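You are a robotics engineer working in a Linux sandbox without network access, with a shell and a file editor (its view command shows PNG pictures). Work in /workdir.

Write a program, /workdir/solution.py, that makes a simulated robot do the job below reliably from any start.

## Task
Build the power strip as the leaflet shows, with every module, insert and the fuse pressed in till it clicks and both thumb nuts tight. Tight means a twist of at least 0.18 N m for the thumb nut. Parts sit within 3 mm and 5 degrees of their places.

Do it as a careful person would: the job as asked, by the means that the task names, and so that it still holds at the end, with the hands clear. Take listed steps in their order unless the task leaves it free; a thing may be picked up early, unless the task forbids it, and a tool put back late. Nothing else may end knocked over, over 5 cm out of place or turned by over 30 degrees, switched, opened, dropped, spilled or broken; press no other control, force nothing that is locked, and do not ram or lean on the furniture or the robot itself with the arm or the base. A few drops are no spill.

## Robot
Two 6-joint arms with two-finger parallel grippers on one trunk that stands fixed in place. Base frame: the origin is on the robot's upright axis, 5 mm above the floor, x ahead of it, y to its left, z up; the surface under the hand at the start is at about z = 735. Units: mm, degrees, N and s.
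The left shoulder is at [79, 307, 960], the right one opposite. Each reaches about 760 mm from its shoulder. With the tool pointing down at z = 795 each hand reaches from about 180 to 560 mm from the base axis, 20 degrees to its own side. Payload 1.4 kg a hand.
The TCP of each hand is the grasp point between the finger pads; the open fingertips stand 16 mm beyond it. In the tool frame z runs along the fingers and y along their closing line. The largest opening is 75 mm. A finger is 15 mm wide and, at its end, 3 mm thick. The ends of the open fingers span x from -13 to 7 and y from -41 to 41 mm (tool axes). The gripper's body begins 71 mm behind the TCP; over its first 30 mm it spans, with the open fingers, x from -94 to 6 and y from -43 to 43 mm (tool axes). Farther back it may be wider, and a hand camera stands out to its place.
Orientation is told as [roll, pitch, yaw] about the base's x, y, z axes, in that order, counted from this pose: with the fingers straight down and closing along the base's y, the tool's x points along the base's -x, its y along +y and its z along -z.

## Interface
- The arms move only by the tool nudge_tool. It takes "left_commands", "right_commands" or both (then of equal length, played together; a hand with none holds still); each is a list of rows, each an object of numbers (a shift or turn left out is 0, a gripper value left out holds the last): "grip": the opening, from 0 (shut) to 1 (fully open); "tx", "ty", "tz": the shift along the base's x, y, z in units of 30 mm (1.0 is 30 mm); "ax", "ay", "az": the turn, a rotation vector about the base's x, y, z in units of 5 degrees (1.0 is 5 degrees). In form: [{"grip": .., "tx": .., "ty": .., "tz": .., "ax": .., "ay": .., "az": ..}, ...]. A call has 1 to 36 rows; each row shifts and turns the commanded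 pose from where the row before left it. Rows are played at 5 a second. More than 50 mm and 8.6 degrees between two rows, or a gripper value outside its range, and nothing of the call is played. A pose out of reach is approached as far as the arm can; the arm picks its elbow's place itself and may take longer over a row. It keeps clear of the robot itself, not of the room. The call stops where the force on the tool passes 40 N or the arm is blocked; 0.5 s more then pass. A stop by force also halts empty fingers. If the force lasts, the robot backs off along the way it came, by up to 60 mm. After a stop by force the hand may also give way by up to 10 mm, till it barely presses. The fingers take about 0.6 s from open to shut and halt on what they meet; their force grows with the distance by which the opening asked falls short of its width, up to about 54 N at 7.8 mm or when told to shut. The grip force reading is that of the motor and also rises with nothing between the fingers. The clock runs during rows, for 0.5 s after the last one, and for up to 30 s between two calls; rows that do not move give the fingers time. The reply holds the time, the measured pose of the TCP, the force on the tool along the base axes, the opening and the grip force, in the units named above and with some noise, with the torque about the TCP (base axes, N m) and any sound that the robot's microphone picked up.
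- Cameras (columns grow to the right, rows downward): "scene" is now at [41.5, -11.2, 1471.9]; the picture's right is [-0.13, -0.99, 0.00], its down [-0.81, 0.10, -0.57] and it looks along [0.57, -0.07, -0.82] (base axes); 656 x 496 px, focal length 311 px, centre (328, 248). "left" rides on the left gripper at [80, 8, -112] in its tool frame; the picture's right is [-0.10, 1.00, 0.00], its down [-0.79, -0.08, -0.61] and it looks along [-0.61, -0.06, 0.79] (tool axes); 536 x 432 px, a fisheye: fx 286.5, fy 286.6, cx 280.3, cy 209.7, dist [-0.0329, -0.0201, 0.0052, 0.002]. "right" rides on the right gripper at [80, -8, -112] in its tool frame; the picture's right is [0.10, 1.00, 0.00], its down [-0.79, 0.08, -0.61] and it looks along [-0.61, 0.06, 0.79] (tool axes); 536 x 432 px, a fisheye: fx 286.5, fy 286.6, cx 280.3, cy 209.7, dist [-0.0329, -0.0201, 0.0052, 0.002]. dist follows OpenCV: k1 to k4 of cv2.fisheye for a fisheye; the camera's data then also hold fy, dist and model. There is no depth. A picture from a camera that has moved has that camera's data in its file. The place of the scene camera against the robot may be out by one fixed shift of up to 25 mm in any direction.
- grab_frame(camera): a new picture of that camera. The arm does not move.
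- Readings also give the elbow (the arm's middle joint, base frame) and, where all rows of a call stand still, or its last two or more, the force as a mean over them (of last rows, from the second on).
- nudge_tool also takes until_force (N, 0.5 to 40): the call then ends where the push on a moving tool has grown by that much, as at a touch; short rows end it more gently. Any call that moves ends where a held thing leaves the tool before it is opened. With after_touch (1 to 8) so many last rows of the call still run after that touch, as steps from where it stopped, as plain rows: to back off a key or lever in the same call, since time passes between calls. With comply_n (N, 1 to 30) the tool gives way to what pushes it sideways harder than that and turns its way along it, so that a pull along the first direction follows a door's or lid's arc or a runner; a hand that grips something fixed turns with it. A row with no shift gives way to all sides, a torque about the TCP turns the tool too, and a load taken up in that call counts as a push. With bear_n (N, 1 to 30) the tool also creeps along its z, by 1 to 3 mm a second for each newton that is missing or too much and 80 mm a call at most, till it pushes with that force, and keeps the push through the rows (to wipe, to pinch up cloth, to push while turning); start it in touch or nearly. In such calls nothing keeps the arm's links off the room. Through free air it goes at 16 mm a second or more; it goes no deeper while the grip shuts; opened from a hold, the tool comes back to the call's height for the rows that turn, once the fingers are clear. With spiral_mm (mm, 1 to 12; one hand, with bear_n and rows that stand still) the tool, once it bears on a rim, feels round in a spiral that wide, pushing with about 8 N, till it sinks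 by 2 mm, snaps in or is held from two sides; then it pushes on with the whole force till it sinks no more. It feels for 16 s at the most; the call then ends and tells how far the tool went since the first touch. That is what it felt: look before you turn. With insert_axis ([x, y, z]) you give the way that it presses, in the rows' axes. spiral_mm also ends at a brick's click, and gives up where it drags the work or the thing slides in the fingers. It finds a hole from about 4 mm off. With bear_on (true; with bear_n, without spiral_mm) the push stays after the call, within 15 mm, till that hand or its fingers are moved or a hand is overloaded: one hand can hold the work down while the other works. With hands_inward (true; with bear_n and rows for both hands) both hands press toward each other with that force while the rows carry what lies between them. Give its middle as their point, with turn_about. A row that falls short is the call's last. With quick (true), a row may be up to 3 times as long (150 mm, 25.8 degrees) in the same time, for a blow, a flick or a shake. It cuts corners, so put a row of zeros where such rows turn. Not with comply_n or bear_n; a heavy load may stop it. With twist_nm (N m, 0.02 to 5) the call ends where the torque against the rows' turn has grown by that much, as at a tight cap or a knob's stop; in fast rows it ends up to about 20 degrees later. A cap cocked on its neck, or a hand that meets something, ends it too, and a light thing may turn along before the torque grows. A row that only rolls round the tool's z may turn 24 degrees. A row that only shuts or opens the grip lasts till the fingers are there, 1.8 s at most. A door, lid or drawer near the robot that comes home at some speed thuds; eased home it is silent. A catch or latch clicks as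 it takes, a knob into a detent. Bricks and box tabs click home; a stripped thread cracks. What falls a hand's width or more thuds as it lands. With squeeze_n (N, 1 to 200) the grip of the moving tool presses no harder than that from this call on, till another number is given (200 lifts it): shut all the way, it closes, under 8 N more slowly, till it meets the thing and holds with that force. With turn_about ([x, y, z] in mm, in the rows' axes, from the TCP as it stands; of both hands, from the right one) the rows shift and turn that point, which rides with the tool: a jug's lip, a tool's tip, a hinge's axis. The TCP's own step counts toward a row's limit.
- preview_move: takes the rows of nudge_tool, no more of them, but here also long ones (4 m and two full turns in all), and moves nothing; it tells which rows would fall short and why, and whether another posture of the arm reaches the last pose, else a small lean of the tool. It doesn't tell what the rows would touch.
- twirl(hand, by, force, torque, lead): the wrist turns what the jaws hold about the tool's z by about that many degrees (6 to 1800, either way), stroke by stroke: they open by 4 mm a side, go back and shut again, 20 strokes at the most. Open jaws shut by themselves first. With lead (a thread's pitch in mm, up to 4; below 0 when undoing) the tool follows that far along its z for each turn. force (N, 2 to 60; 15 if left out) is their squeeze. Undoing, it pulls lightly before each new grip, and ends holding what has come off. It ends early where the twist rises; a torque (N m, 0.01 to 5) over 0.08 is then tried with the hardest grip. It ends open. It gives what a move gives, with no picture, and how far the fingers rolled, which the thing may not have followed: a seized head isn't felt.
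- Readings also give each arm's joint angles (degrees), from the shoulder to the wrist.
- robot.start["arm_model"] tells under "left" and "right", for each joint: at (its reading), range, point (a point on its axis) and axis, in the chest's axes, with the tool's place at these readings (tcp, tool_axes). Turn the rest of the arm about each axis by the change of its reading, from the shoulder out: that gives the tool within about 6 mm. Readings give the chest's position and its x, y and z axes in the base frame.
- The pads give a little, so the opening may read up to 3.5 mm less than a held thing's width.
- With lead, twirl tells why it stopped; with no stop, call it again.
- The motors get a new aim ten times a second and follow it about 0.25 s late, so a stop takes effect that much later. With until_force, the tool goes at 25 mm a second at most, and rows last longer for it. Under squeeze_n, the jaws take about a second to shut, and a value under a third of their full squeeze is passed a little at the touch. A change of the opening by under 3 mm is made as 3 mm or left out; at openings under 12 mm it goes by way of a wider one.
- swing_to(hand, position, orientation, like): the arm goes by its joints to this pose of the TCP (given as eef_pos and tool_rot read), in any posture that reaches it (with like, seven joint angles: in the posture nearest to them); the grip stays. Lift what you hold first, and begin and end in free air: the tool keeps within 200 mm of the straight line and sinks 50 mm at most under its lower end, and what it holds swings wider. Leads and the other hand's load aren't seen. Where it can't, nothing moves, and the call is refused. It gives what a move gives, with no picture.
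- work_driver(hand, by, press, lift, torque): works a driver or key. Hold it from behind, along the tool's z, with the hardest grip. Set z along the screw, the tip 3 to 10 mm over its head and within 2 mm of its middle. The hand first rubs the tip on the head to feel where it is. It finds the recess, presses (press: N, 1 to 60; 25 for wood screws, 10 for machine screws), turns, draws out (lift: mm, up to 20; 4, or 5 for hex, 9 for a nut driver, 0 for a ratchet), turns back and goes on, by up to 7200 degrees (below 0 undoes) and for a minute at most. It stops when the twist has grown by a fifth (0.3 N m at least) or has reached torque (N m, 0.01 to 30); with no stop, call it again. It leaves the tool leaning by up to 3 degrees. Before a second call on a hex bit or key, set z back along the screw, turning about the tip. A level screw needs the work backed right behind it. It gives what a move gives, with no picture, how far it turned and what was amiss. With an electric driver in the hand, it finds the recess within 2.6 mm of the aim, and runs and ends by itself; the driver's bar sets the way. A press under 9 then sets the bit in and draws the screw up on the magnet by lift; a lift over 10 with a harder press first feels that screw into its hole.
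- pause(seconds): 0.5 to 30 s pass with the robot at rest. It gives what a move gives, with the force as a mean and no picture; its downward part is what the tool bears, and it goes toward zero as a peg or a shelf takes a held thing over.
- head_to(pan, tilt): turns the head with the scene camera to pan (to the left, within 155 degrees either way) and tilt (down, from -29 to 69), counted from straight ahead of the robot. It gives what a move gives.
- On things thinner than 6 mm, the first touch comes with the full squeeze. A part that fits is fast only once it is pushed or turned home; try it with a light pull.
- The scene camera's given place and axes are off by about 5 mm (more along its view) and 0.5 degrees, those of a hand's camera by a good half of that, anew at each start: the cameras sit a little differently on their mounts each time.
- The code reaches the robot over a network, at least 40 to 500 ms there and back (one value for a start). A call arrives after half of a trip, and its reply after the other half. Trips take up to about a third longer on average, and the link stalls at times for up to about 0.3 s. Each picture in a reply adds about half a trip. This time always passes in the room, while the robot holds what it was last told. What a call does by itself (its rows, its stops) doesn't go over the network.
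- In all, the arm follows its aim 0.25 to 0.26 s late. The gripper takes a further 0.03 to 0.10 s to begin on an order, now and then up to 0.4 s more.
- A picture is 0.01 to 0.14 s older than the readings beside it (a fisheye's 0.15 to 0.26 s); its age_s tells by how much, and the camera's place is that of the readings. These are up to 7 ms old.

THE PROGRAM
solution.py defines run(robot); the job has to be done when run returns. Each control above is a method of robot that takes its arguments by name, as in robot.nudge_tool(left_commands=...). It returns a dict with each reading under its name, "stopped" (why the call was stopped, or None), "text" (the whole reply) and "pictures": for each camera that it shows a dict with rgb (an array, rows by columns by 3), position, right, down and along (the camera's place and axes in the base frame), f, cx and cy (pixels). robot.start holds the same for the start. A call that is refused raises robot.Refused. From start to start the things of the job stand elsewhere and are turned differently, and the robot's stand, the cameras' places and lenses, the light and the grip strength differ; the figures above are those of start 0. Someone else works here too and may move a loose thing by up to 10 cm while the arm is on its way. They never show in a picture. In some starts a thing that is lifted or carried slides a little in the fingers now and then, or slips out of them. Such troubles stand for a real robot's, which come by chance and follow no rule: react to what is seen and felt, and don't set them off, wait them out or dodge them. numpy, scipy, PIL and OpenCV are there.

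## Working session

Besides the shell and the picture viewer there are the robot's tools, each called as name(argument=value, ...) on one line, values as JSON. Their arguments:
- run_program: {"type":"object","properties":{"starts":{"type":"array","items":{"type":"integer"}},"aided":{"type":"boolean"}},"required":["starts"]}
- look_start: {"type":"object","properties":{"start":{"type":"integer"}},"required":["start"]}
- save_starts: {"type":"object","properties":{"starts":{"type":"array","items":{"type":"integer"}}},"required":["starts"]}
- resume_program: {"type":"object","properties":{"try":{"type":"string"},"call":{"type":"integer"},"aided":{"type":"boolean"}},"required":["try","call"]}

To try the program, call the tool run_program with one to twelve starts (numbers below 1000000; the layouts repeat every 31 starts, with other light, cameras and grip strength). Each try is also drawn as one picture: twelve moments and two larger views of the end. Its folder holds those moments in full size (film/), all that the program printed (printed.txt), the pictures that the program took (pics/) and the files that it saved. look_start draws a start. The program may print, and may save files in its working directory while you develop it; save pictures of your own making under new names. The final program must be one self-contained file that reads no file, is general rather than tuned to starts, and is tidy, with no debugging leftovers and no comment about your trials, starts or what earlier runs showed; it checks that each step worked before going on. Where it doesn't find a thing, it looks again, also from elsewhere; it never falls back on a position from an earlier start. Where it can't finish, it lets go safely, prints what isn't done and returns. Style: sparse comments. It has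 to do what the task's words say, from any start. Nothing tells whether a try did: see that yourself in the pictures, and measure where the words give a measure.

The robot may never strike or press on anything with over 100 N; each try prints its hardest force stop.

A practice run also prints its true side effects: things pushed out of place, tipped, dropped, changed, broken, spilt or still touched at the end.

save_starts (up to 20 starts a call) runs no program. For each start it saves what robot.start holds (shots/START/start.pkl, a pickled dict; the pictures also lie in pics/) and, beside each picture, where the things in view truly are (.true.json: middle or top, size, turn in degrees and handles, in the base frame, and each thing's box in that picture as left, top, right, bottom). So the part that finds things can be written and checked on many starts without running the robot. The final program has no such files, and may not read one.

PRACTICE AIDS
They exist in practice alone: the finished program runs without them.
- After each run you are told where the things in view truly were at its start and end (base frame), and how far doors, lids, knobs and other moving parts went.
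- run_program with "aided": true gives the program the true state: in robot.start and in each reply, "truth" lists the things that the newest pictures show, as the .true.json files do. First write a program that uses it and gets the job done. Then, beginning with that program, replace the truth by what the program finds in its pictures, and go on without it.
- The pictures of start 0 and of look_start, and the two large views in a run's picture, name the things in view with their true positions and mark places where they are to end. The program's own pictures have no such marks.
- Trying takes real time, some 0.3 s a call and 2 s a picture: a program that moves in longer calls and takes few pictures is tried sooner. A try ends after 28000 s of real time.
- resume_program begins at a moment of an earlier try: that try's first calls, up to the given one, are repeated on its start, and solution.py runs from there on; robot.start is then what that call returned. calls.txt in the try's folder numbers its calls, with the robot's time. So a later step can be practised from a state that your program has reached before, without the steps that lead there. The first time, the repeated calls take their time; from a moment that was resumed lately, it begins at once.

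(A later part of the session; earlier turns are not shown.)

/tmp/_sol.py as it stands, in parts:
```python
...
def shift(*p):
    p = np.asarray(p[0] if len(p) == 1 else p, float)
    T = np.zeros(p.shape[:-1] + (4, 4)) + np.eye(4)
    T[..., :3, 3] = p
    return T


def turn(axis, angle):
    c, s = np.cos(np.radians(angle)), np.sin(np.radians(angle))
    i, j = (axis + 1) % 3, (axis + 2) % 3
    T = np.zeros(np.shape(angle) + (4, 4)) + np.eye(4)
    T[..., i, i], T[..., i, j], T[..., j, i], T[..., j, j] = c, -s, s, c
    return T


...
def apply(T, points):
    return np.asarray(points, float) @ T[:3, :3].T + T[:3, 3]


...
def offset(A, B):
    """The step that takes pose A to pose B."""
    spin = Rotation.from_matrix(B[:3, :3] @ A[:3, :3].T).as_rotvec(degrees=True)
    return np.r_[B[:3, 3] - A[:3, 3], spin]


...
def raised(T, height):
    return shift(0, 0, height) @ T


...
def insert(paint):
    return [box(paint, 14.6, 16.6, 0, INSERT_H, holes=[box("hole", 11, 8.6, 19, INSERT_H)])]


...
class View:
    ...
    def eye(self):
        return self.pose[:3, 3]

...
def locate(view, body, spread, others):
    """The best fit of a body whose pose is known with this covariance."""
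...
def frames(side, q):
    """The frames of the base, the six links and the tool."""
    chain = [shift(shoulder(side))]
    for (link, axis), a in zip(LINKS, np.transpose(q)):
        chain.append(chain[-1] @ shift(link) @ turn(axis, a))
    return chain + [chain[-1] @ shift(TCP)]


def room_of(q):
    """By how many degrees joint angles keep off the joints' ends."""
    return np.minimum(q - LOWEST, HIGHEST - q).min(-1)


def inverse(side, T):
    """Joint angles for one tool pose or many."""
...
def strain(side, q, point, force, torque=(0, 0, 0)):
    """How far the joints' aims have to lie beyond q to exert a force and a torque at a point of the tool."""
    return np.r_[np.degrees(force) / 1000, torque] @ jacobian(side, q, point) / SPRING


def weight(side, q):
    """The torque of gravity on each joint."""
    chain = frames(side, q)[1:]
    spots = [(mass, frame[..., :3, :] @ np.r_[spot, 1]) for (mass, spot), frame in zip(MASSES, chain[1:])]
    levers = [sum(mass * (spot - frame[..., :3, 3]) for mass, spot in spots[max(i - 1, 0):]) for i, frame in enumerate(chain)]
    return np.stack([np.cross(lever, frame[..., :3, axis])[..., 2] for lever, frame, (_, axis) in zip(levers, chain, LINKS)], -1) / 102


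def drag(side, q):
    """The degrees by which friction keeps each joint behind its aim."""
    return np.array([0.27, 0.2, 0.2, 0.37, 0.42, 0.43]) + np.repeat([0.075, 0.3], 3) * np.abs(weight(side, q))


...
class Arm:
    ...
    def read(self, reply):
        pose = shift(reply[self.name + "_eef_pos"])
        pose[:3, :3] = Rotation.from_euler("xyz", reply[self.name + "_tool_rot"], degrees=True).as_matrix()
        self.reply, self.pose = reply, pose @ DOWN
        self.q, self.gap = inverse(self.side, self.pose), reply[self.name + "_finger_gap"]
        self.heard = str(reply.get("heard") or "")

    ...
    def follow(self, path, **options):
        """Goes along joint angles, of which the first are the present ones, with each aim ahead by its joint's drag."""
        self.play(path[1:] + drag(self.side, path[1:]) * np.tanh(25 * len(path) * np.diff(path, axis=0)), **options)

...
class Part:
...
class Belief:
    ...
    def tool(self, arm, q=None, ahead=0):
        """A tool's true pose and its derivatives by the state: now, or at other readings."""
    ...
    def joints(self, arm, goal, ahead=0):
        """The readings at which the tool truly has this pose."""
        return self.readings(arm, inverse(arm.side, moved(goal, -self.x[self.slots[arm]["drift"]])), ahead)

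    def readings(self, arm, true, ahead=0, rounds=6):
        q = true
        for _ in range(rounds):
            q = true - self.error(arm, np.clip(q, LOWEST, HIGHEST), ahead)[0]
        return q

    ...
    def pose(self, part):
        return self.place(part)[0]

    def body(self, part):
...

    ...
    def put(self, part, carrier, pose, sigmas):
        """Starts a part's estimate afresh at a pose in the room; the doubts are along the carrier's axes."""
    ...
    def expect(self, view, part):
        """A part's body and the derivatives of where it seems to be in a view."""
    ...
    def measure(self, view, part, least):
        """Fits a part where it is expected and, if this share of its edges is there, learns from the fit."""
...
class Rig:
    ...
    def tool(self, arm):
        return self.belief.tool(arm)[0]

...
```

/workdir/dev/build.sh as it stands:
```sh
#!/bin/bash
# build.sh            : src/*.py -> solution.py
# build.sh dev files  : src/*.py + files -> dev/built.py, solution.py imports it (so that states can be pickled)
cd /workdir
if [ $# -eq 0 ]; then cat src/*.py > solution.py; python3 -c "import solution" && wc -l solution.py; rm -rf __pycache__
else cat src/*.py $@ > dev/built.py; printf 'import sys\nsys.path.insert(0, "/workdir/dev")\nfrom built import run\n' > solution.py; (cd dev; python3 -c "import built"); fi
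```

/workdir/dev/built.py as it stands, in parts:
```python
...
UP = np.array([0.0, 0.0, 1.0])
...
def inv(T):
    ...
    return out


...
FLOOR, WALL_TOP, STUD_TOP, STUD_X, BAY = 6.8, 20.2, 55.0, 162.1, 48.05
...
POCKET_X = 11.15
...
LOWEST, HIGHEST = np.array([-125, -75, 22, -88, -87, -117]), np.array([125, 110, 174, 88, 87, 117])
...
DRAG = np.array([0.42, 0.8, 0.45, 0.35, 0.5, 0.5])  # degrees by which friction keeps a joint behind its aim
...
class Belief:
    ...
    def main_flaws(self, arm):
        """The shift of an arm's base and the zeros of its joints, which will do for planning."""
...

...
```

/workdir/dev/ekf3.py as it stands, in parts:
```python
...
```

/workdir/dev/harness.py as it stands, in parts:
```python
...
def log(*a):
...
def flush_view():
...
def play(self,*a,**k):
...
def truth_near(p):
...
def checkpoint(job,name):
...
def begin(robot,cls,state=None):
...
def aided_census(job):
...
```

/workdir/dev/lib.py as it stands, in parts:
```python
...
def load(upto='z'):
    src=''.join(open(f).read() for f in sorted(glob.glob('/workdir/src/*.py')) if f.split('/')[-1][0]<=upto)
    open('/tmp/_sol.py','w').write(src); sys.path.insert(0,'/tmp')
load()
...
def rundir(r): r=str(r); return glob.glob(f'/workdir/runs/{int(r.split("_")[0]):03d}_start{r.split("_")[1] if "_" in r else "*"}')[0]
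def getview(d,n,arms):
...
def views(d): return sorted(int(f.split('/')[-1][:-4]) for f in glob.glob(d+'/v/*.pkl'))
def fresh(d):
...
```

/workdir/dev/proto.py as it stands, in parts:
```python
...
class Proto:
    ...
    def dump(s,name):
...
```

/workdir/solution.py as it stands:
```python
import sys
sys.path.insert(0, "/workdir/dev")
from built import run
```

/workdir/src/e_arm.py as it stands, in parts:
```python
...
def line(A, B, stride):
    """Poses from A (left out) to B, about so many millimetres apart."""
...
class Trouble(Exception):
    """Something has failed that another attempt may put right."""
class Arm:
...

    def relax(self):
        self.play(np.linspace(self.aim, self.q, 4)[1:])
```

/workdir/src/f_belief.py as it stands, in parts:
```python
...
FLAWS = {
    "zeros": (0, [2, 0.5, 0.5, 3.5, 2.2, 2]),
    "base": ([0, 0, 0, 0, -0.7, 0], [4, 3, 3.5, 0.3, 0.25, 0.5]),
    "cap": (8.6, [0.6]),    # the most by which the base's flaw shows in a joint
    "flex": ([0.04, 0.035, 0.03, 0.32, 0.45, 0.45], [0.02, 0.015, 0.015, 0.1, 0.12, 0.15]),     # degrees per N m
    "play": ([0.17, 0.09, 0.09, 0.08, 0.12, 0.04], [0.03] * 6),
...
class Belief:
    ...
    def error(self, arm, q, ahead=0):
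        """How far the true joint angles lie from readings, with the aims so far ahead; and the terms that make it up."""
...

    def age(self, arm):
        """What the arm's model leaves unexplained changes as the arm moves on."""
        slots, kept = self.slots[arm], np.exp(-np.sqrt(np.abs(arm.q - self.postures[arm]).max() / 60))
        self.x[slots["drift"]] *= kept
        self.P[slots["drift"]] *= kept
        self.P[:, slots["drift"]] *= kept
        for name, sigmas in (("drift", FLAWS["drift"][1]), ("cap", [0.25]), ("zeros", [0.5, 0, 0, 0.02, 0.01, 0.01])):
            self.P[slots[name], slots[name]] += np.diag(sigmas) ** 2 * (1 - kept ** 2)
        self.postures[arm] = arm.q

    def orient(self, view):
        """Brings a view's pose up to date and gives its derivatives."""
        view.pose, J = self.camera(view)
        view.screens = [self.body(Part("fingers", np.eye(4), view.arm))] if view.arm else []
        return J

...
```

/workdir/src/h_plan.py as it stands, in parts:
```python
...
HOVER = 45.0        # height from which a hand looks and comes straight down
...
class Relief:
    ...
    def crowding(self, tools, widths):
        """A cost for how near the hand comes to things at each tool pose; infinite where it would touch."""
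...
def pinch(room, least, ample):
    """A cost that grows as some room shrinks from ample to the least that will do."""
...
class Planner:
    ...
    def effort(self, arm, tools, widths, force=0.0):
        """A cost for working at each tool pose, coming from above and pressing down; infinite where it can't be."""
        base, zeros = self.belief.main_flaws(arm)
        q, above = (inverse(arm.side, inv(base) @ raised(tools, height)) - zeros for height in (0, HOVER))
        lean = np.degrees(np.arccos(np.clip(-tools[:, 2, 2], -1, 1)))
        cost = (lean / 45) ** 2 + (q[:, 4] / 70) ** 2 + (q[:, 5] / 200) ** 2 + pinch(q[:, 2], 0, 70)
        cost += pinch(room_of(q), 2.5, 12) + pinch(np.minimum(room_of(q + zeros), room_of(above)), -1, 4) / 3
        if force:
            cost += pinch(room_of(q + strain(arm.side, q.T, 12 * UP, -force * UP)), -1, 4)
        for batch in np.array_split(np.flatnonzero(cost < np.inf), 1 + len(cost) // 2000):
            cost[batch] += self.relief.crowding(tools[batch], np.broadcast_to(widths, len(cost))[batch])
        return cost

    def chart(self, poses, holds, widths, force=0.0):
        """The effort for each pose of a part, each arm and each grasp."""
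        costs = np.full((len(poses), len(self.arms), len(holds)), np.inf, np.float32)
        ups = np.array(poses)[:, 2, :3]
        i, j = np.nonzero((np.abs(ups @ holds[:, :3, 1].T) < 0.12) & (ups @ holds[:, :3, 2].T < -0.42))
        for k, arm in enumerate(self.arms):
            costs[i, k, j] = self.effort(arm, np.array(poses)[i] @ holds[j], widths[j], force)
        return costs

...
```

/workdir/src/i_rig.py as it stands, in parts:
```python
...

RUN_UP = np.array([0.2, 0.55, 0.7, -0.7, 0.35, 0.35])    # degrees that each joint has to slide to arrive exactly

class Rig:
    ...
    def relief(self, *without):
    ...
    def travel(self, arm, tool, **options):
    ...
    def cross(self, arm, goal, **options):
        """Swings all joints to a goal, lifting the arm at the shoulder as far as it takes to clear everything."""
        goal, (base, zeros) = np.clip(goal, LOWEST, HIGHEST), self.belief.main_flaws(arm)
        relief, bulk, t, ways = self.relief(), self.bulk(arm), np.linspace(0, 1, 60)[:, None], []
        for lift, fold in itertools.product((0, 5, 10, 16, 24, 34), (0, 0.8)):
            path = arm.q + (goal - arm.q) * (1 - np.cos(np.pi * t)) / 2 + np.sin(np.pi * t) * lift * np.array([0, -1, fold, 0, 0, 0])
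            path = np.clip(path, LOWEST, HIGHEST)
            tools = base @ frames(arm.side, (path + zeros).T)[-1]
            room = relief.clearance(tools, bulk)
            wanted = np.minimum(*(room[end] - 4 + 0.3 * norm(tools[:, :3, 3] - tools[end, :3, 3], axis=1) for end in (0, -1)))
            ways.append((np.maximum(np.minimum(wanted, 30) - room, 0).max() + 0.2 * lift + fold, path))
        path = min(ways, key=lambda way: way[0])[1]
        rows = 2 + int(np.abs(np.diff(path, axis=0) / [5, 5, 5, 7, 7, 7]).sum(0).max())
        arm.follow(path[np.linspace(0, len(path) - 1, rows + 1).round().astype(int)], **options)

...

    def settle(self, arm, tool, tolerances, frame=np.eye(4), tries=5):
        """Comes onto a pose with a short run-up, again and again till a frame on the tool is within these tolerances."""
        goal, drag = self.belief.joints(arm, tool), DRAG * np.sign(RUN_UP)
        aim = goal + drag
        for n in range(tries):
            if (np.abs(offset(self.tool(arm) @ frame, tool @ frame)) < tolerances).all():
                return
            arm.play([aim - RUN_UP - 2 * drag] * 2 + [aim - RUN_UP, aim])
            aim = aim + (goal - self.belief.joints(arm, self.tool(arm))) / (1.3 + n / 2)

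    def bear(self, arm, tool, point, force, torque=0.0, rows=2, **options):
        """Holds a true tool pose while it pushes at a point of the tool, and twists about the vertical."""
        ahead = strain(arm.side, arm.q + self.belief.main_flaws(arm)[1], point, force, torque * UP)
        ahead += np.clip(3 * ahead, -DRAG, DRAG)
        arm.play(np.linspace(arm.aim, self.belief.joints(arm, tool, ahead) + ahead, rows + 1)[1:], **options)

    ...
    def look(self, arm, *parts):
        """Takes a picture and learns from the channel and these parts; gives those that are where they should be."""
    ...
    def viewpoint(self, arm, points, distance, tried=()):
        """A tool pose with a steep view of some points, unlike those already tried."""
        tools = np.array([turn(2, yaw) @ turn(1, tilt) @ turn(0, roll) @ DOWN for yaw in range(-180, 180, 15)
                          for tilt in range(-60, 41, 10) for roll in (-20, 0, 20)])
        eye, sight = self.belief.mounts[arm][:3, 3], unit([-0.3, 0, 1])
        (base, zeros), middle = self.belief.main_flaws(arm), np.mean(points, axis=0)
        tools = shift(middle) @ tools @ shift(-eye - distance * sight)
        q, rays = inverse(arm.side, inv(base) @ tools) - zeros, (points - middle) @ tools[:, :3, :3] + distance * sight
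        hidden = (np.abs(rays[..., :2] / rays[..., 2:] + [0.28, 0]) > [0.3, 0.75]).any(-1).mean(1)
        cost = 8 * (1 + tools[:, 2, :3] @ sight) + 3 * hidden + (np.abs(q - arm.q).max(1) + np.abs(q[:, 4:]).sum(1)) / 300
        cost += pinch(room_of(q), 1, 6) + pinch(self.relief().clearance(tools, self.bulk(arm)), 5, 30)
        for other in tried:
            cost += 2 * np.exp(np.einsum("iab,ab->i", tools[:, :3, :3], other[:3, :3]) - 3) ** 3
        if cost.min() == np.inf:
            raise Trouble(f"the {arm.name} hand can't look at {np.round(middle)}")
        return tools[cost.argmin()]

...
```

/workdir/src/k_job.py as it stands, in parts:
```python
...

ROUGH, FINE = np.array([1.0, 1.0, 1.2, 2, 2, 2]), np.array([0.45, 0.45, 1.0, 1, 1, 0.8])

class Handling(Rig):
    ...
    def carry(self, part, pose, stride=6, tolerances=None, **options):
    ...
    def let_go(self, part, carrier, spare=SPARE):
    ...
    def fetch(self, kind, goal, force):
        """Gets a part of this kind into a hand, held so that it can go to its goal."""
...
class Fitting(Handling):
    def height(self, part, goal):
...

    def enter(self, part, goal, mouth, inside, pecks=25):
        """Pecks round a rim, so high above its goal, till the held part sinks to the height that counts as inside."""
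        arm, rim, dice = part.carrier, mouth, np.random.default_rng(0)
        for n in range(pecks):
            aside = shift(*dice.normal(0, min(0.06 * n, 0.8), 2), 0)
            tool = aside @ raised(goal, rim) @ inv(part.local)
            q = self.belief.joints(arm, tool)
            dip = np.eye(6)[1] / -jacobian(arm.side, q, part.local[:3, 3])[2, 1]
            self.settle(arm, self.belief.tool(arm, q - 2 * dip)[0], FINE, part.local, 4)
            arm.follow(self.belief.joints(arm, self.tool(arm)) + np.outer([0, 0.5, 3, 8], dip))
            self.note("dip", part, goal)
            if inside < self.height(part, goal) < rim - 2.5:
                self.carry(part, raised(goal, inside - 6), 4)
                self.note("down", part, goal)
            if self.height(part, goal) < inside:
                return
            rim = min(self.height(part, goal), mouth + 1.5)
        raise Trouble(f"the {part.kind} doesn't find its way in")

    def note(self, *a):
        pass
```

```bash
cd /workdir && export OMP_NUM_THREADS=1 && python3 - <<'E'
p='/workdir/src/f_belief.py'; s=open(p).read()
a=s.index('    def age(self'); b=s.index('    def orient(')
s=s[:a]+'''    def age(self, arm):
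        """What the arm's model leaves unexplained changes as the arm moves on, most of all when it is stretched."""
        slots, kept = self.slots[arm]["drift"], np.exp(-np.sqrt(np.abs(arm.q - self.postures[arm]).max() / 60))
        stretch = np.clip(np.abs(self.error(arm, arm.q)[1][1]).max() / FLAWS["cap"][0] - 0.8, 0, 0.6)
        self.x[slots] *= kept
        self.P[slots] *= kept
        self.P[:, slots] *= kept
        self.P[slots, slots] += np.diag(FLAWS["drift"][1] + stretch * np.array([7, 7, 2, 0, 0, 0.6])) ** 2 * (1 - kept ** 2)
        self.postures[arm] = arm.q

'''+s[b:]
open(p,'w').write(s)
E
(python3 dev/ekf3.py 22_2 200 >/tmp/o2 & python3 dev/ekf3.py 22_5 200 > /tmp/o5; wait); cut -c1-1150 /tmp/o2 /tmp/o5 | sed 's/:0\./:/g' | cut -c1-1000
```

```text
84:94/12.6 68:87/4.0 84:81/1.0 69:91/7.9 66:85/0.3 62:84/1.2 44:94/1.5 44:70/0.0 63:89/0.7 48:91/3.2 58:90/0.8 46:75/0.0 61:84/0.5 84:95/0.9 118:91/0.8 55:86/0.8 34:93/2.9 60:88/0.8 42:83/0.3 39:84/0.1 53:85/0.1 59:89/0.4 49:86/0.5 50:86/0.3 44:92/0.4 68:90/0.4 76:90/0.1 65:86/0.1 69:86/0.2 85:88/0.1 106:86/0.3 62:89/0.1 35:89/2.0 30:92/1.5 42:92/0.9 42:87/1.2 40:93/0.8 24:94/0.3 34:95/0.4 67:94/4.3 61:94/2.5 68:90/1.2 61:90/0.7 52:89/0.2 60:92/1.1 65:93/0.4 44:83/0.1 26:90/0.1 41:91/0.1 46:86/0.1 56:90/0.1 61:91/0.1 65:84/0.1 85:89/0.2 86:84/0.1 96:88/0.0 95:80/0.0 44:90/0.1 24:86/0.0 41:91/0.1 57:95/0.2 53:93/0.1 48:93/0.1 66:94/0.2 43:93/0.4 69:93/0.1 48:91/0.3 51:87/0.0 39:89/0.0 31:86/0.2 57:85/0.0 42:82/0.1 51:92/0.1 56:95/0.5 89:89/0.3 96:94/0.1 78:94/0.0 124:85/0.3 107:91/0.1 0.9357 0.9375 744.2 [469.98   3.78 744.16] [470.0, 6.0, 770.0] [745.0, 796.0]
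[-0.24 -0.16  0.05 -2.85  1.38 -1.84] [ 0.15 -0.02 -1.23  0.12 -0.66  0.15] [8.33] [0.04 0.03 0.04 0.34 0.48 0.46] [0.15 0.09 0.09 0.06 0.13 0.04] [ 0.24  0.07 -0.12 -0.   -0.   -0.01] [ 0.84  1.65  1.04  0.07 -0.41  0.01]
[ 0.   -0.15  0.17 -0.98  1.92 -0.13] [ 1.5  -1.52  0.52 -0.26 -0.65 -0.16] [8.6] [0.04 0.03 0.03 0.35 0.46 0.46] [0.17 0.09 0.09 0.07 0.12 0.04] [-0.09  0.02 -0.02  0.    0.01  0.01] [ 1.84 -1.3   0.06 -0.02 -0.17  0.23]Traceback (most recent call last):
  File "/workdir/dev/ekf3.py", line 2, in <module>
    from lib import *
  File "/workdir/dev/lib.py", line 7, in <module>
    np.set_printoptions(precision=2,suppress=True,linewidth=160)
    ^^
NameError: name 'np' is not defined
```

```bash
cd /workdir && export OMP_NUM_THREADS=1 && python3 - <<'E'
p='/workdir/dev/lib.py'; s=open(p).read()
s=s.replace("open('/tmp/_sol.py','w').write(src);","import os; t='/tmp/_sol%d'%os.getpid(); open(t,'w').write(src); os.replace(t,'/tmp/_sol.py');")
open(p,'w').write(s)
E
python3 dev/ekf3.py 22_2 200 | sed 's/:0\./:/g' | cut -c1-1000
```

```text
85:85/11.2 67:95/5.8 69:95/3.3 82:94/0.7 67:91/0.8 45:92/1.5 44:93/0.6 63:93/0.4 43:91/3.9 44:94/0.9 54:92/0.6 112:94/0.1 111:94/0.2 102:88/0.3 69:90/0.1 64:89/0.1 53:94/0.1 53:94/0.8 71:92/0.1 59:91/0.1 54:93/0.1 52:91/0.1 37:91/0.2 46:84/0.3 49:90/0.2 69:92/0.1 75:90/0.1 47:93/0.1 46:90/0.2 40:03/0.0 43:87/0.3 55:90/0.1 35:11/0.0 29:96/20.6 33:63/0.0 44:92/1.1 42:96/0.8 43:87/1.9 124:90/0.8 108:92/7.9 97:95/1.9 58:70/0.0 58:92/5.0 33:96/5.8 51:92/1.3 46:95/2.6 37:95/0.5 59:95/0.5 48:93/0.7 63:93/0.7 68:93/1.1 50:94/2.6 52:96/2.1 67:94/1.8 60:94/0.8 42:95/0.9 58:94/1.4 67:94/0.2 61:94/0.8 46:95/0.2 37:95/0.9 42:94/1.0 29:94/1.3 46:89/1.2 48:95/0.7 41:93/0.3 28:92/0.9 61:97/0.4 64:91/0.9 55:94/0.4 58:92/0.4 69:93/0.1 54:93/0.2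 87:92/0.3 96:93/0.2 122:89/0.4 107:92/0.2 64:91/0.3 111:93/0.5 1.0804 1.078804347826087 734.0 [438.51 -68.9  734.  ] [435.0, -65.0, 763.0] [733.0, 793.0]
[ 8.42 -0.02 -0.28 -3.23  2.57  1.56] [ 2.62 -0.34  1.64  0.28 -0.49 -0.51] [8.56] [0.04 0.03 0.03 0.35 0.53 0.45] [0.17 0.09 0.09 0.08 0.14 0.04] [ 0.11  0.37 -0.17  0.01  0.   -0.  ] [-1.88 -0.85  0.94  0.13 -0.19  0.25]
[-1.04 -0.26 -0.57  5.98  1.21 -1.63] [ 1.71  0.16 -0.04 -0.32 -0.76 -0.47] [8.61] [0.04 0.04 0.03 0.42 0.48 0.44] [0.16 0.09 0.09 0.1  0.13 0.04] [ 0.19 -0.    0.06  0.   -0.03 -0.02] [-0.74  0.22  2.93 -0.23 -0.15 -0.01]
```

```bash
cd /workdir && export OMP_NUM_THREADS=1 && cat > /tmp/t.py <<'E'
import sys; sys.path.insert(0,'/workdir/dev')
from lib import *
d=rundir('22_2'); job=fresh(d); B=job.belief; ns=views(d)[:41]; c=pickle.load(open(d+'/ch.pkl','rb')); obs={o[0]:o for o in pickle.load(open('dev/obs2.pkl','rb'))[0]}
B.put(job.channel,None,shift(*c['centre'][:2],B.table)@turn(2,c['yaw']),[10,10,.02,.02,.02,1]); out=[]
for n in ns[1:]:
    v,D=getview(d,n,job.arms)
    if not v.arm: continue
    a=v.arm; B.age(a); B.measure(v,Part('fingers',np.eye(4),a),.7); body,H=B.expect(v,job.channel); r=offset(body.pose,v.pose@obs[n][4]) if n in obs else None
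    e=B.error(a,a.q)[1]; sg=np.sqrt(np.diag(H@B.P@H.T)); f=B.measure(v,job.channel,.8); i=B.slots[a]['zeros'].start
    if a.q[2]<46: print(n,a.q.round(),e[1][2].round(1),'r',r,'s',sg[[0,1,2,5]],'%.2f'%f.share,B.x[i].round(1),np.sqrt(B.P[i,i]).round(1))
E
python3 /tmp/t.py
```

```text
16 [-15.  48.  45.  61.  13.  44.] 7.0 r [ 1.18  1.58  1.07  0.29 -0.17 -0.04] s [1.25 1.74 1.56 0.18] 0.92 0.0 2.0
18 [-0. 53. 45. 68. 29. 41.] 7.9 r [-1.27  0.19  0.17  0.07 -0.64 -0.25] s [1.25 1.79 1.29 0.15] 0.93 0.0 2.0
22 [-26.  54.  43.  63.  25.  73.] 8.3 r [-2.57  0.49  2.78  0.17 -1.04 -0.45] s [1.67 1.57 1.28 0.17] 0.91 0.0 2.0
24 [-57.  49.  45.  64.  -1. 108.] 4.1 r [ 0.99 -0.4   0.42  0.24  0.02 -0.05] s [1.18 1.56 1.93 0.15] 0.94 0.0 2.0
50 [-69.  63.  38.  64. -31. -44.] 3.8 r [ 0.22  0.37  0.27  0.04 -0.43  0.17] s [0.66 0.82 0.69 0.09] 0.91 0.0 2.0
64 [-33.  52.  41.  70.  15. -44.] 5.3 r [-4.06 -1.77  1.4   0.05 -0.15 -0.18] s [0.44 0.49 0.56 0.09] 0.03 0.0 2.0
66 [-16.  51.  43.  80.  25. -43.] 5.1 r [-1.15 -0.73  1.69  0.2  -0.12 -0.05] s [0.53 0.52 0.66 0.09] 0.87 0.0 2.0
70 [-32.  60.  35.  69.  19. -26.] 7.1 r [-9.21 -3.62  2.4  -0.04 -0.08 -0.68] s [0.66 0.61 0.56 0.09] 0.11 0.0 2.0
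72 [-30.  62.  29.  70.  23. -23.] 9.7 r [-13.87  -6.22   1.21   0.03  -0.21  -1.27] s [2.55 4.01 2.67 0.4 ] 0.96 8.2 1.3
74 [-24.  50.  34.  84.  11.  -9.] 6.4 r [-4.22 -3.33  2.45 -0.01  0.09 -0.55] s [1.52 1.47 0.85 0.16] 0.63 8.2 1.3
76 [-15.  55.  45.  83.   8.   5.] 5.5 r [ 0.88 -0.25  1.69 -0.17 -0.13 -0.06] s [1.46 1.38 0.78 0.15] 0.92 8.5 1.3
78 [-33.  54.  42.  67.  -0.   8.] 5.4 r [ 0.49  1.21  0.41 -0.14  0.01  0.02] s [9.77 8.19 1.29 1.31] 0.96 8.4 0.7
80 [-25.  57.  44.  82.  32.   1.] 6.1 r [-2.79 -0.34  2.24 -0.02  0.11 -0.18] s [1.48 1.49 0.76 0.17] 0.87 8.4 0.7
```

```bash
cd /workdir && export OMP_NUM_THREADS=1 && python3 - <<'E'
p='/workdir/src/f_belief.py'; s=open(p).read()
s=s.replace('''        stretch = np.clip(np.abs(self.error(arm, arm.q)[1][1]).max() / FLAWS["cap"][0] - 0.8, 0, 0.6)
''','''        gain, bend = self.error(arm, arm.q)[1][:2]
        stretch = np.clip((np.abs(bend) + 5 * norm(gain[:, :3], axis=1)).max() / FLAWS["cap"][0] - 0.8, 0, 1)
''').replace("[7, 7, 2, 0, 0, 0.6]","[5, 5, 1.5, 0, 0, 0.4]")
open(p,'w').write(s)
E
(python3 dev/ekf3.py 22_2 200 >/tmp/o2 & python3 dev/ekf3.py 22_5 200 > /tmp/o5; wait); cut -c1-1150 /tmp/o2 /tmp/o5 | sed 's/:0\./:/g' | cut -c1-900
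```

```text
85:85/11.2 67:95/5.8 69:95/3.3 82:94/0.7 67:91/0.8 45:94/0.8 44:94/0.8 63:93/1.3 43:93/3.6 44:95/0.4 54:89/0.8 112:94/0.6 111:94/0.2 102:88/0.4 69:89/0.2 64:89/0.1 53:94/0.2 53:94/0.9 71:92/0.1 59:91/0.1 54:94/0.1 52:91/0.1 37:92/0.6 46:92/0.6 49:93/0.6 69:91/0.1 75:90/0.1 47:92/0.2 46:91/0.9 40:91/3.7 43:95/1.3 55:87/0.5 35:95/9.1 29:96/4.6 33:94/3.8 44:94/1.3 42:97/1.0 43:93/2.2 124:89/0.7 108:92/8.5 97:95/1.8 58:92/6.1 58:92/1.7 33:95/3.2 51:92/2.5 46:94/1.4 37:94/0.6 59:95/1.0 48:93/0.3 63:93/1.0 68:94/2.1 50:94/0.9 52:96/1.4 67:94/1.0 60:93/0.8 42:95/1.8 58:94/1.1 67:94/0.6 61:94/1.0 46:95/0.5 37:95/1.0 42:94/0.7 29:94/1.6 46:89/1.5 48:95/0.4 41:93/0.5 28:92/1.1 61:97/0.3 64:92/1.9 55:94/0.8 58:92/0.8 69:93/0.4 54:93/0.9 87:93/0.3 96:93/0.4 122:89/0.5 107:93/0.1 64:91/0.2 111:94/0.7 1.0802 1.078804347826087 732.4 [437.71 -67.6  732.41] [435.0, -65.0, 763.0] [733.0, 793.0]
[ 2.11 -0.14 -0.19 -3.26  2.59  1.58] [ 1.22 -0.12 -0.57  0.23 -0.5  -0.38] [8.65] [0.04 0.03 0.03 0.35 0.52 0.45] [0.17 0.09 0.09 0.09 0.13 0.04] [ 0.78  0.28 -0.3   0.01  0.02  0.03] [-1.9  -1.03  0.91  0.08 -0.17  0.2 ]
[-0.88 -0.12 -0.49  5.77  1.19 -1.72] [ 1.85  0.87 -0.53 -0.33 -0.79 -0.39] [8.73] [0.04 0.04 0.04 0.4  0.47 0.44] [0.16 0.09 0.09 0.09 0.12 0.04] [ 0.18 -0.02  0.04  0.   -0.02 -0.01] [-0.86  0.29  2.84 -0.21 -0.08  0.01]
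84:94/12.6 68:87/4.0 84:81/1.0 69:91/7.9 66:85/0.3 62:87/0.9 44:94/2.0 44:92/3.0 63:91/0.5 48:93/3.3 58:95/1.1 46:95/1.9 61:93/0.4 84:97/1.3 118:93/0.9 55:86/1.1 34:93/3.2 60:88/1.1 42:87/1.3 39:91/0.9 53:91/0.3 59:87/0.5 49:90/1.0 50:91/0.5 44:91/0.6 68:92/0.4 76:89/0.1 65:89/0.2 69:88/0.2 85:89/0.1 106:87/0.3 62:89/0.1 35:90/2.7 30:92/1.5 42:92/1.2 42:91/1.8 40:93/1.5 24:94/1.0 34:95/0.6 67:94/4.8 61:94/2.4 68:90/1.3 61:90/0.8 52:89/0.2 60:92/1.1 65:93/0.4 44:83/0.1 26:91/0.7 41:91/0.1 46:86/0.1 56:90/0.1 61:91/0.1 65:85/0.1 85:89/0.2 86:84/0.1 96:88/0.1 95:80/0.0 44:89/0.1 24:87/0.7 41:91/0.1 57:95/0.2 53:93/0.1 48:93/0.1 66:94/0.2 43:93/0.4 69:93/0.1 48:90/0.2 51:87/0.1 39:89/0.1 31:88/0.4 57:86/0.1 42:83/0.1 51:92/0.1 56:95/0.4 89:89/0.3 96:94/0.1 78:94/0.0 124:85/0.4 107:92/0.1 0.9362 0.9375 744.2 [469.57   3.9  744.25] [470.0, 6.0, 770.0] [745.0, 796.0]
[-0.13 -0.17 -0.04 -2.74  1.39 -1.84] [-1.09 -0.17 -1.53  0.12 -0.67  0.2 ] [8.44] [0.04 0.03 0.03 0.35 0.46 0.46] [0.15 0.09 0.09 0.05 0.13 0.04] [ 0.1   0.17  0.04 -0.   -0.    0.01] [ 0.75  1.66  0.98  0.07 -0.37  0.01]
[ 0.   -0.14  0.13 -0.97  1.93 -0.13] [ 1.22 -1.96  0.66 -0.25 -0.66 -0.1 ] [8.6] [0.04 0.03 0.03 0.36 0.46 0.46] [0.17 0.09 0.09 0.07 0.12 0.04] [-0.11  0.03 -0.03  0.    0.01  0.01] [ 1.81 -1.27  0.03 -0.01 -0.15  0.24]
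```

```bash
cd /workdir && export OMP_NUM_THREADS=1 && python3 - <<'E'
p='/workdir/src/h_plan.py'; s=open(p).read()
a=s.index("        base, zeros = self.belief.main_flaws(arm)"); b=s.index("    def chart(")
s=s[:a]+'''        q, above = (inverse(arm.side, raised(tools, height)) for height in (0, HOVER))
        lean = np.degrees(np.arccos(np.clip(-tools[:, 2, 2], -1, 1)))
        cost = (lean / 45) ** 2 + (q[:, 4] / 70) ** 2 + (q[:, 5] / 200) ** 2 + pinch(q[:, 2], 0, 70)
        cost += pinch(room_of(q), 1, 12) / 2 + pinch(room_of(above), -1, 4) / 3
        for i in np.array_split(np.flatnonzero(cost < np.inf), 1 + len(cost) // 2000):
            cost[i] += self.relief.crowding(tools[i], np.broadcast_to(widths, len(cost))[i])
            i = i[cost[i] < np.inf]
            read = self.belief.readings(arm, q[i], rounds=2)
            cost[i] += pinch(room_of(read), 2.5, 12) / 2 + pinch(room_of(read + above[i] - q[i]), -2, 4) / 3
            if force:
                cost[i] += pinch(room_of(read + strain(arm.side, q[i], 12 * UP, -force * UP)), -1, 4)
        return cost

'''+s[b:]
open(p,'w').write(s)
p='/workdir/src/i_rig.py'; s=open(p).read()
s=s.replace("goal, (base, zeros) = np.clip(goal, LOWEST, HIGHEST), self.belief.main_flaws(arm)","goal = np.clip(goal, LOWEST, HIGHEST)")
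s=s.replace("tools = base @ frames(arm.side, (path + zeros).T)[-1]","tools = frames(arm.side, path + self.belief.error(arm, path)[0])[-1]")
s=s.replace("arm.q + self.belief.main_flaws(arm)[1]","inverse(arm.side, tool)").replace("np.clip(3 * ahead, -DRAG, DRAG)","np.clip(3 * ahead, *np.outer([-1, 1], drag(arm.side, arm.q)))")
s=s.replace("(base, zeros), middle = self.belief.main_flaws(arm), np.mean(points, axis=0)","middle = np.mean(points, axis=0)")
s=s.replace("inverse(arm.side, inv(base) @ tools) - zeros","inverse(arm.side, tools)")
s=s.replace("cost += pinch(room_of(q), 1, 6) + pinch(","cost += pinch(np.minimum(room_of(q), room_of(self.belief.readings(arm, q))), 1, 6)\n        cost += pinch(q[:, 2], 0, 90) + pinch(")
open(p,'w').write(s)
E
cat > dev/e7.py <<'E'
def run(robot):
    job=begin(robot,Fitting); rng=np.random.default_rng(0); out=[]
    for a,q in((job.arms[0],[-30,45,70,62,5,20]),(job.arms[0],[-10,50,75,20,-10,-60]),(job.arms[1],[5,10,110,58,0,70])):
        q=np.array(q,float); q=inverse(a.side,raised(frames(a.side,q)[-1],870-frames(a.side,q)[-1][2,3])@np.eye(4)); T=frames(a.side,q)[-1]
        if T[0,3]>480: q=inverse(a.side,shift(480-T[0,3],0,0)@T)
        a.follow(np.linspace(a.q,q,20)); T=frames(a.side,q)[-1]; tip=shift(0,0,25)
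        dn=inverse(a.side,raised(T,-1))-q; s=np.where(dn<0,-1,1); D=drag(a.side,q)*s; run=s*np.array([.35,.5,.7,.7,.5,.5])+4*dn
        for n in range(14):
            G=shift(rng.normal(0,.6,3))@T; g=inverse(a.side,G)
            a.play([g-run-D]*2+[g-run+D,g-run/2+D,g+D]); e0=offset(G@tip,a.pose@tip); q0=a.q-g; P=a.pose
            A=frames(a.side,a.aim)[-1]; a.play(inverse(a.side,raised(A,-2.5)[None]) if 0 else [inverse(a.side,raised(A,-h)) for h in(2.5,5)])
            out.append((q,e0,offset(P@tip,a.pose@tip),q0))
    pickle.dump(out,open('out.pkl','wb'))
    for i in range(3):
        O=out[14*i:14*i+14]; print(O[0][0])
        for k in(1,2,3): print('  ',np.mean([o[k] for o in O],0),np.std([o[k] for o in O],0))
E
dev/build.sh dev/harness.py dev/e7.py
```

```text
(no output)
```

run_program(starts=[2], aided=true)

```text
start 2: the program ran to its end; ended at 123 s after 87 calls; force stops 0; side effects: none; picture: runs/023_start2/film.png
truly, at the start (base frame, mm): module channel middle [435.0, -65.0, 763.0], turned -92.0 degrees; end block middle [237.0, -70.0, 750.0], turned -121.0 degrees; end block middle [520.0, -215.0, 750.0], turned 8.0 degrees; strip cover middle [334.0, -71.0, 745.0], turned -92.0 degrees; fuse module middle [379.0, -460.0, 753.0], turned 89.0 degrees; mains module middle [416.0, 206.0, 753.0], turned 113.0 degrees; mains module middle [381.0, -365.0, 753.0], turned -127.0 degrees; mains module middle [574.0, -387.0, 753.0], turned -44.0 degrees; charger module middle [498.0, 366.0, 753.0], turned 141.0 degrees; data module middle [389.0, 335.0, 753.0], turned -58.0 degrees; data insert middle [520.0, 107.0, 741.0], turned -79.0 degrees; data insert middle [601.0, 238.0, 741.0], turned 22.0 degrees; fuse carrier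 middle [239.0, -279.0, 742.0], turned 123.0 degrees; thumb nut middle [513.0, -74.0, 741.0], turned 145.0 degrees; thumb nut middle [250.0, -221.0, 741.0], turned -104.0 degrees; fuse block middle [287.0, -398.0, 744.0], turned -93.0 degrees
truly, at the end (base frame, mm): module channel middle [435.0, -65.0, 763.0], turned -92.0 degrees; end block middle [237.0, -70.0, 750.0], turned -121.0 degrees; end block middle [520.0, -215.0, 750.0], turned 8.0 degrees; strip cover middle [334.0, -71.0, 745.0], turned -92.0 degrees; fuse module middle [379.0, -460.0, 753.0], turned 89.0 degrees; mains module middle [416.0, 206.0, 753.0], turned 113.0 degrees; mains module middle [381.0, -365.0, 753.0], turned -127.0 degrees; mains module middle [574.0, -387.0, 753.0], turned -44.0 degrees; charger module middle [498.0, 366.0, 753.0], turned 141.0 degrees; data module middle [389.0, 335.0, 753.0], turned -58.0 degrees; data insert middle [520.0, 107.0, 741.0], turned -79.0 degrees; data insert middle [601.0, 238.0, 741.0], turned 22.0 degrees; fuse carrier middle [239.0, -279.0, 742.0], turned 123.0 degrees; thumb nut middle [513.0, -74.0, 741.0], turned 145.0 degrees; thumb nut middle [250.0, -221.0, 741.0], turned -104.0 degrees; fuse block middle [287.0, -398.0, 744.0], turned -93.0 degrees
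[-30.    44.31  67.65  65.04   5.    20.  ]
   [-0.61  0.66 -2.22  0.13  0.24  0.02] [0.46 0.46 0.91 0.1  0.14 0.07]
   [ 0.32  0.09 -4.89  0.03 -0.02  0.03] [0.44 0.52 1.35 0.08 0.13 0.04]
   [ 0.04  0.21  0.18 -0.11  0.01  0.02] [0.06 0.17 0.23 0.17 0.1  0.08]
[-14.2   16.64 118.02  11.02 -12.39 -63.52]
   [-0.32  0.26 -1.51 -0.1  -0.02 -0.02] [0.39 0.47 0.55 0.09 0.08 0.11]
   [-0.22  0.06 -5.09  0.01  0.07  0.01] [0.51 0.21 0.44 0.04 0.07 0.03]
   [ 0.08  0.08  0.32 -0.45  0.13  0.03] [0.07 0.12 0.15 0.14 0.14 0.1 ]
[  5.    12.99 115.74  49.27  -0.    70.  ]
   [-1.   -0.25 -1.12 -0.    0.13  0.02] [0.45 0.37 0.41 0.13 0.09 0.13]
   [ 0.19  0.03 -4.74  0.    0.    0.02] [0.57 0.27 0.56 0.06 0.07 0.06]
   [-0.04  0.03  0.25 -0.14 -0.01 -0.05] [0.11 0.13 0.12 0.11 0.13 0.16]
```

```bash
cd /workdir && python3 dev/lg.py 21 53 95 | cut -c1-2500; python3 dev/lg.py 16 | cut -c1-2500 | tail -5
```

```text
 | @53 cha .94 653 [-.6 -.9 1.1] | @53 fus .81 109 | @55 cha .92 719 [.4 -.2 .3] | @55 fus .79 108 | 59 settle (4) [-.4 -1.5 -4.1 -.2 .1 0] | 60 dip [1.6 .3 10.5 -.3 -.1 -.1] | 61 down [.8 -.5 9.9 -.3 -.2 -.1] | 65 settle (4) [1.8 .7 1.4 .1 -.2 -.1] | 66 dip [-1.0 2.7 12.7 .4 .3 -.1] | 70 settle (4) [.6 -1.6 -1.1 -.4 -.2 -.2] | 71 dip [1.9 0 10.9 0 -.3 -.2] | 75 settle (4) [-1.2 -.9 -1.2 -.1 .2 .2] | 76 dip [-.1 -.5 10.1 -.1 0 .2] | 80 settle (4) [-.9 -1.1 -2.8 -.3 .3 0] | 81 dip [1.6 1.1 7.4 -.2 -.1 -.1] | 82 F4 [0 .2 7.5 -.1 0 0] | 83 F8 [-2.8 .1 3.6 0 .5 .2] | 84 F12 [-4.2 -.7 .4 .1 .8 .2] | !call 85 nudge_tool {'heard': 'snap'} | 85 F16 [-3.6 .2 -1.7 -.1 .8 .1] snap | @87 cha .82 830 [.2 -.4 .2] | @87 fus .75 75 | 87 seen [-4.0 -.1 -1.2 0 .6 .2] | 88 relaxed [-1.0 -.7 -1.7 -.1 .2 .2] | @92 cha .49 443 BAD | @92 cha .89 800 [-.9 -.7 -.4] | @92 fus .91 97 | 92 released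 [-.5 0 -1.3 -.2 -.1 .3] | {'name': 'fuse module', 'centre': [439.0, 64.0, 760.0], 'yaw': -92.0, 'tilt': 1, 'foot_top_z': [740.0, 780.0]}
== CHECKPOINT 92 fuse module 164s cpu 24
92 take white module left at [416.0 206.0 734.4] w 48.4 lean 6.0 -> 6.0 [438.7 11.1 741.7] final 5.3 | @95 cha .85 283 [-1.4 -.7 .4] | @95 whi .84 138 [1.9 1.8 1.8]
File "/workdir/dev/built.py", line 1433, in run | put_in(job,k,job.channel,(i-2.5)*BAY,FLOOR,38,(28,17,10,4),FS)
File "/workdir/dev/built.py", line 1417, in put_in | part,twin=job.fetch(kind,raised(seat(),plan_h),28 if forces else 0); arm=part.carrier; goal=lambda:seat()@twin
File "/workdir/dev/built.py", line 1319, in fetch | self.take(part, move)
File "/workdir/dev/built.py", line 1373, in g | out=f(self,*a,**k)
File "/workdir/dev/built.py", line 1274, in take | raise Trouble(f"the {part.kind} isn't where it was") | built.Trouble: the white module isn't where it was | 
```

```bash
cd /workdir && export OMP_NUM_THREADS=1 && cat > /tmp/t.py <<'E'
import sys; sys.path.insert(0,'/workdir/dev')
from lib import *
d=rundir(21); job=fresh(d); B=job.belief; ns=[n for n in views(d) if n<=55]
v,D=getview(d,ns[0],job.arms); P=D['ms'][0][1]; B.put(job.channel,None,raised(P,B.table-P[2,3]),[10,10,.02,.02,.02,1]); out=[]
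for n in ns:
    v,D=getview(d,n,job.arms)
    if v.arm: B.age(v.arm); B.measure(v,Part('fingers',np.eye(4),v.arm),.7)
    f=B.measure(v,job.channel,.75)
a=job.arms[1]; C=inv(B.pose(job.channel))
for m in pickle.load(open(d+'/moves.pkl','rb')):
    if 80<=m[0]<=89: a.q,a.aim=m[4],m[5]; print(m[0],apply(C@B.tool(a)[0],[0,0,30]),apply(C@B.tool(a,a.q)[0],[0,0,30]),a.aim-a.q,m[6],m[7])
print(a.q,weight(-1,a.q))
for n in(87,92):
    v,D=getview(d,n,job.arms); body,H=B.expect(v,job.channel); f=locate(v,body,np.diag([3,3,3,.5,.5,.5])**2,[]); print(n,f.share,apply(C@B.tool(a)[0],[0,0,30]),apply(inv(f.pose)@B.tool(a)[0],[0,0,30]),offset(C@B.tool(a)[0],inv(f.pose)@B.tool(a)[0]))
E
python3 /tmp/t.py
```

```text
80 [-131.67    0.96   27.24] [-132.6     0.07   27.17] [ 0.3  -0.19  0.85 -0.79  0.58  0.37] [1.0, 0.0, -0.6] [-0.01, 0.06, 0.05]
81 [-130.81    2.4    25.3 ] [-131.42    1.32   24.66] [0.11 1.24 0.22 0.05 0.09 0.14] [-4.4, -3.8, 0.7] [-0.03, 0.0, 0.0]
82 [-132.34    1.24   25.06] [-131.8     0.54   23.77] [0.01 2.05 1.54 0.44 0.04 0.06] [-1.0, -0.8, 4.9] [-0.1, 0.07, -0.04]
83 [-135.07    1.09   20.98] [-133.32    0.27   19.02] [-0.03  3.2   1.94  1.74  0.29  0.1 ] [0.4, 0.9, 8.8] [0.08, 0.02, -0.02]
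84 [-136.5     0.56   17.59] [-133.32   -0.27   14.68] [-0.09  5.04  2.03  2.66  0.66  0.01] [1.5, 3.3, 12.2] [-0.05, 0.08, 0.03]
85 [-135.51    1.32   15.15] [-132.51   -0.56   11.32] [-0.    6.21  3.46  2.49  0.93 -0.02] [0.8, 1.0, 17.0] [-0.19, 0.33, 0.04]
86 [-136.3     0.99   15.56] [-132.54   -0.83   11.25] [-0.05  6.12  3.62  2.33  0.88  0.06] [-0.2, 0.8, 17.2] [-0.18, 0.29, -0.02]
88 [-133.82    1.1    16.4 ] [-133.84    0.9    16.12] [ 0.01  0.64 -0.15  0.11 -0.06  0.07] [-2.2, -2.7, 1.1] [0.0, -0.04, 0.01]
89 [-133.14    1.81   16.64] [-133.67    1.28   16.63] [ 0.05 -0.04  0.19 -0.16  0.02  0.05] [0.3, -0.9, 2.2] [-0.03, 0.04, 0.0]
[ 45.05  61.87  54.43  47.29 -10.41 -40.71] [ 0.   12.18  5.01  0.36  0.06  0.  ]
87 0.6144873139490266 [-136.3     0.99   15.56] [-133.64   -0.24   16.96] [ 2.68 -1.23  1.39 -0.02  0.05 -0.07]
92 0.668208607232268 [-131.4    -1.85   57.08] [-131.     -2.65   57.34] [ 0.42 -0.8   0.26 -0.02  0.04 -0.05]
```

```bash
cd /workdir && export OMP_NUM_THREADS=1 && python3 - <<'E'
p='/workdir/src/i_rig.py'; s=open(p).read()
s=s.replace("RUN_UP = np.array([0.2, 0.55, 0.7, -0.7, 0.35, 0.35]) ","RUN_UP = np.array([0.3, 0.5, 0.6, 0.7, 0.45, 0.45]) ")
a=s.index("    def settle("); b=s.index("    def bear(")
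s=s[:a]+'''    def settle(self, arm, tool, tolerances, frame=np.eye(4), tries=5, bias=0):
        """Comes down onto a pose with a short run-up, again till a frame on the tool is within these tolerances.

        Gives the bias of the aims that it has learnt."""
        goal = self.belief.joints(arm, tool)
        down = goal - self.belief.joints(arm, raised(tool, 3))
        run, lag = down + np.copysign(RUN_UP, down), np.copysign(drag(arm.side, goal), down)
        for n in range(tries):
            if (np.abs(offset(self.tool(arm) @ frame, tool @ frame)) < tolerances).all():
                break
            arm.play(goal + bias + [-run - lag, -run - lag, lag - run, lag - run / 2, lag])
            bias = bias + (goal - self.belief.joints(arm, self.tool(arm))) * (0.35 if np.any(bias) else 0.8)
        return bias

'''+s[b:]
open(p,'w').write(s)
p='/workdir/src/e_arm.py'; s=open(p).read()
s=s.replace('''    def relax(self):''','''    def sink(self, depth):
        aim = frames(self.side, self.aim)[-1]
        self.play([inverse(self.side, pose) for pose in line(aim, raised(aim, -depth), 3)])

    def relax(self):''')
open(p,'w').write(s)
p='/workdir/src/k_job.py'; s=open(p).read()
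s=s.replace("ROUGH, FINE = np.array([1.0, 1.0, 1.2, 2, 2, 2]), np.array([0.45, 0.45, 1.0, 1, 1, 0.8])","ROUGH, FINE = np.array([1.2, 1.2, 1.3, 2, 2, 2]), np.array([0.5, 0.5, 1.5, 1, 1, 0.8])")
a=s.index("    def enter("); b=s.index("    def note(")
s=s[:a]+'''    def lower(self, part, goal, depth):
        """Goes straight down till the held part is stopped or is less than so high above its goal."""
        while (height := self.height(part, goal)) > depth:
            part.carrier.sink(8)
            self.note("sink", part, goal)
            if self.height(part, goal) > height - 4.5:
                break
        return self.height(part, goal) <= depth

    def press(self, part, goal, force):
        tool = raised(goal, self.height(part, goal)) @ inv(part.local)
        self.bear(part.carrier, tool, part.local[:3, 3], -force * UP)
        self.note(f"F{force}", part, goal)

    def enter(self, part, goal, mouth, inside, force=0, pecks=25):
        """Pecks round a rim, so high above its goal, till the held part sinks to the height that counts as inside."""
        arm, rim, bias, dice = part.carrier, mouth, 0, np.random.default_rng(0)
        for n in range(pecks):
            aside = shift(*dice.normal(0, min(0.06 * n, 0.8), 2), 0)
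            bias = self.settle(arm, aside @ raised(goal, rim + 3) @ inv(part.local), FINE, part.local, 4, bias)
            if not self.lower(part, goal, inside) and force:
                self.press(part, goal, force)
            if self.height(part, goal) < inside:
                return
            rim = min(self.height(part, goal), mouth + 1.5)
        raise Trouble(f"the {part.kind} doesn't find its way in")

'''+s[b:]
open(p,'w').write(s)
E
cat > dev/e5.py <<'E'
def state(job,tag,part,goal): log('  ',ROBOT.n,tag,offset(np.eye(4),inv(goal)@job.belief.pose(part))[:3 if tag[0] in 'sF' else 6],part.carrier.heard if isinstance(part.carrier,Arm) else '')
Fitting.note=state
def put_in(job,kind,host,x,z,mouth,inside,forces,plan_h=0,spare=8,F=0):
    B=job.belief; seat=lambda:B.pose(host)@shift(np.array([x,0,z])*B.scale); mouth*=B.scale; inside*=B.scale
    part,twin=job.fetch(kind,raised(seat(),plan_h),max(forces)); arm=part.carrier; goal=lambda:seat()@twin; refs=[p for p in(host,part) if p is not job.channel]
    job.travel(arm,raised(goal(),mouth+30)@inv(part.local),rest=2); job.look(arm,*refs)
    job.carry(part,raised(goal(),mouth+8),6,rest=2); job.look(arm,*refs)
    job.enter(part,goal(),mouth,inside,F)
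    for F in forces:
        if arm.heard: break
        job.press(part,goal(),F)
    arm.relax(); state(job,'relaxed',part,goal())
    job.let_go(part,host,spare); job.look(arm,*refs); state(job,'released',part,goal()); t=truth_near(B.pose(part)[:3,3]+15*UP); log(t['centre'],t['yaw'],t['tilt'],t['foot_top_z'])
    checkpoint(job,kind); return part
FS=(12,16,20,24,28)
def run(robot):
    job=begin(robot,Fitting)
    try:
        aided_census(job); checkpoint(job,'census'); M=[]
        for i,k in enumerate(('fuse module','white module','red module','white module','charger','data module')):
            M.append(put_in(job,k,job.channel,(i-2.5)*BAY,FLOOR,36 if i else 13.4,6,FS,F=10))
        for s in(-1,1): put_in(job,'end block',job.channel,s*STUD_X,FLOOR,STUD_TOP-FLOOR,3,(6,))
        put_in(job,'fuse',M[0],0,16,20,10,(4,8)+FS)
        for s,k in((-1,'blue insert'),(1,'yellow insert')): put_in(job,k,M[5],s*POCKET_X,16,20,15,(4,8)+FS,spare=4)
    except Exception: log(traceback.format_exc())
    flush_view()
E
dev/build.sh dev/harness.py dev/e5.py
```

```text
(no output)
```

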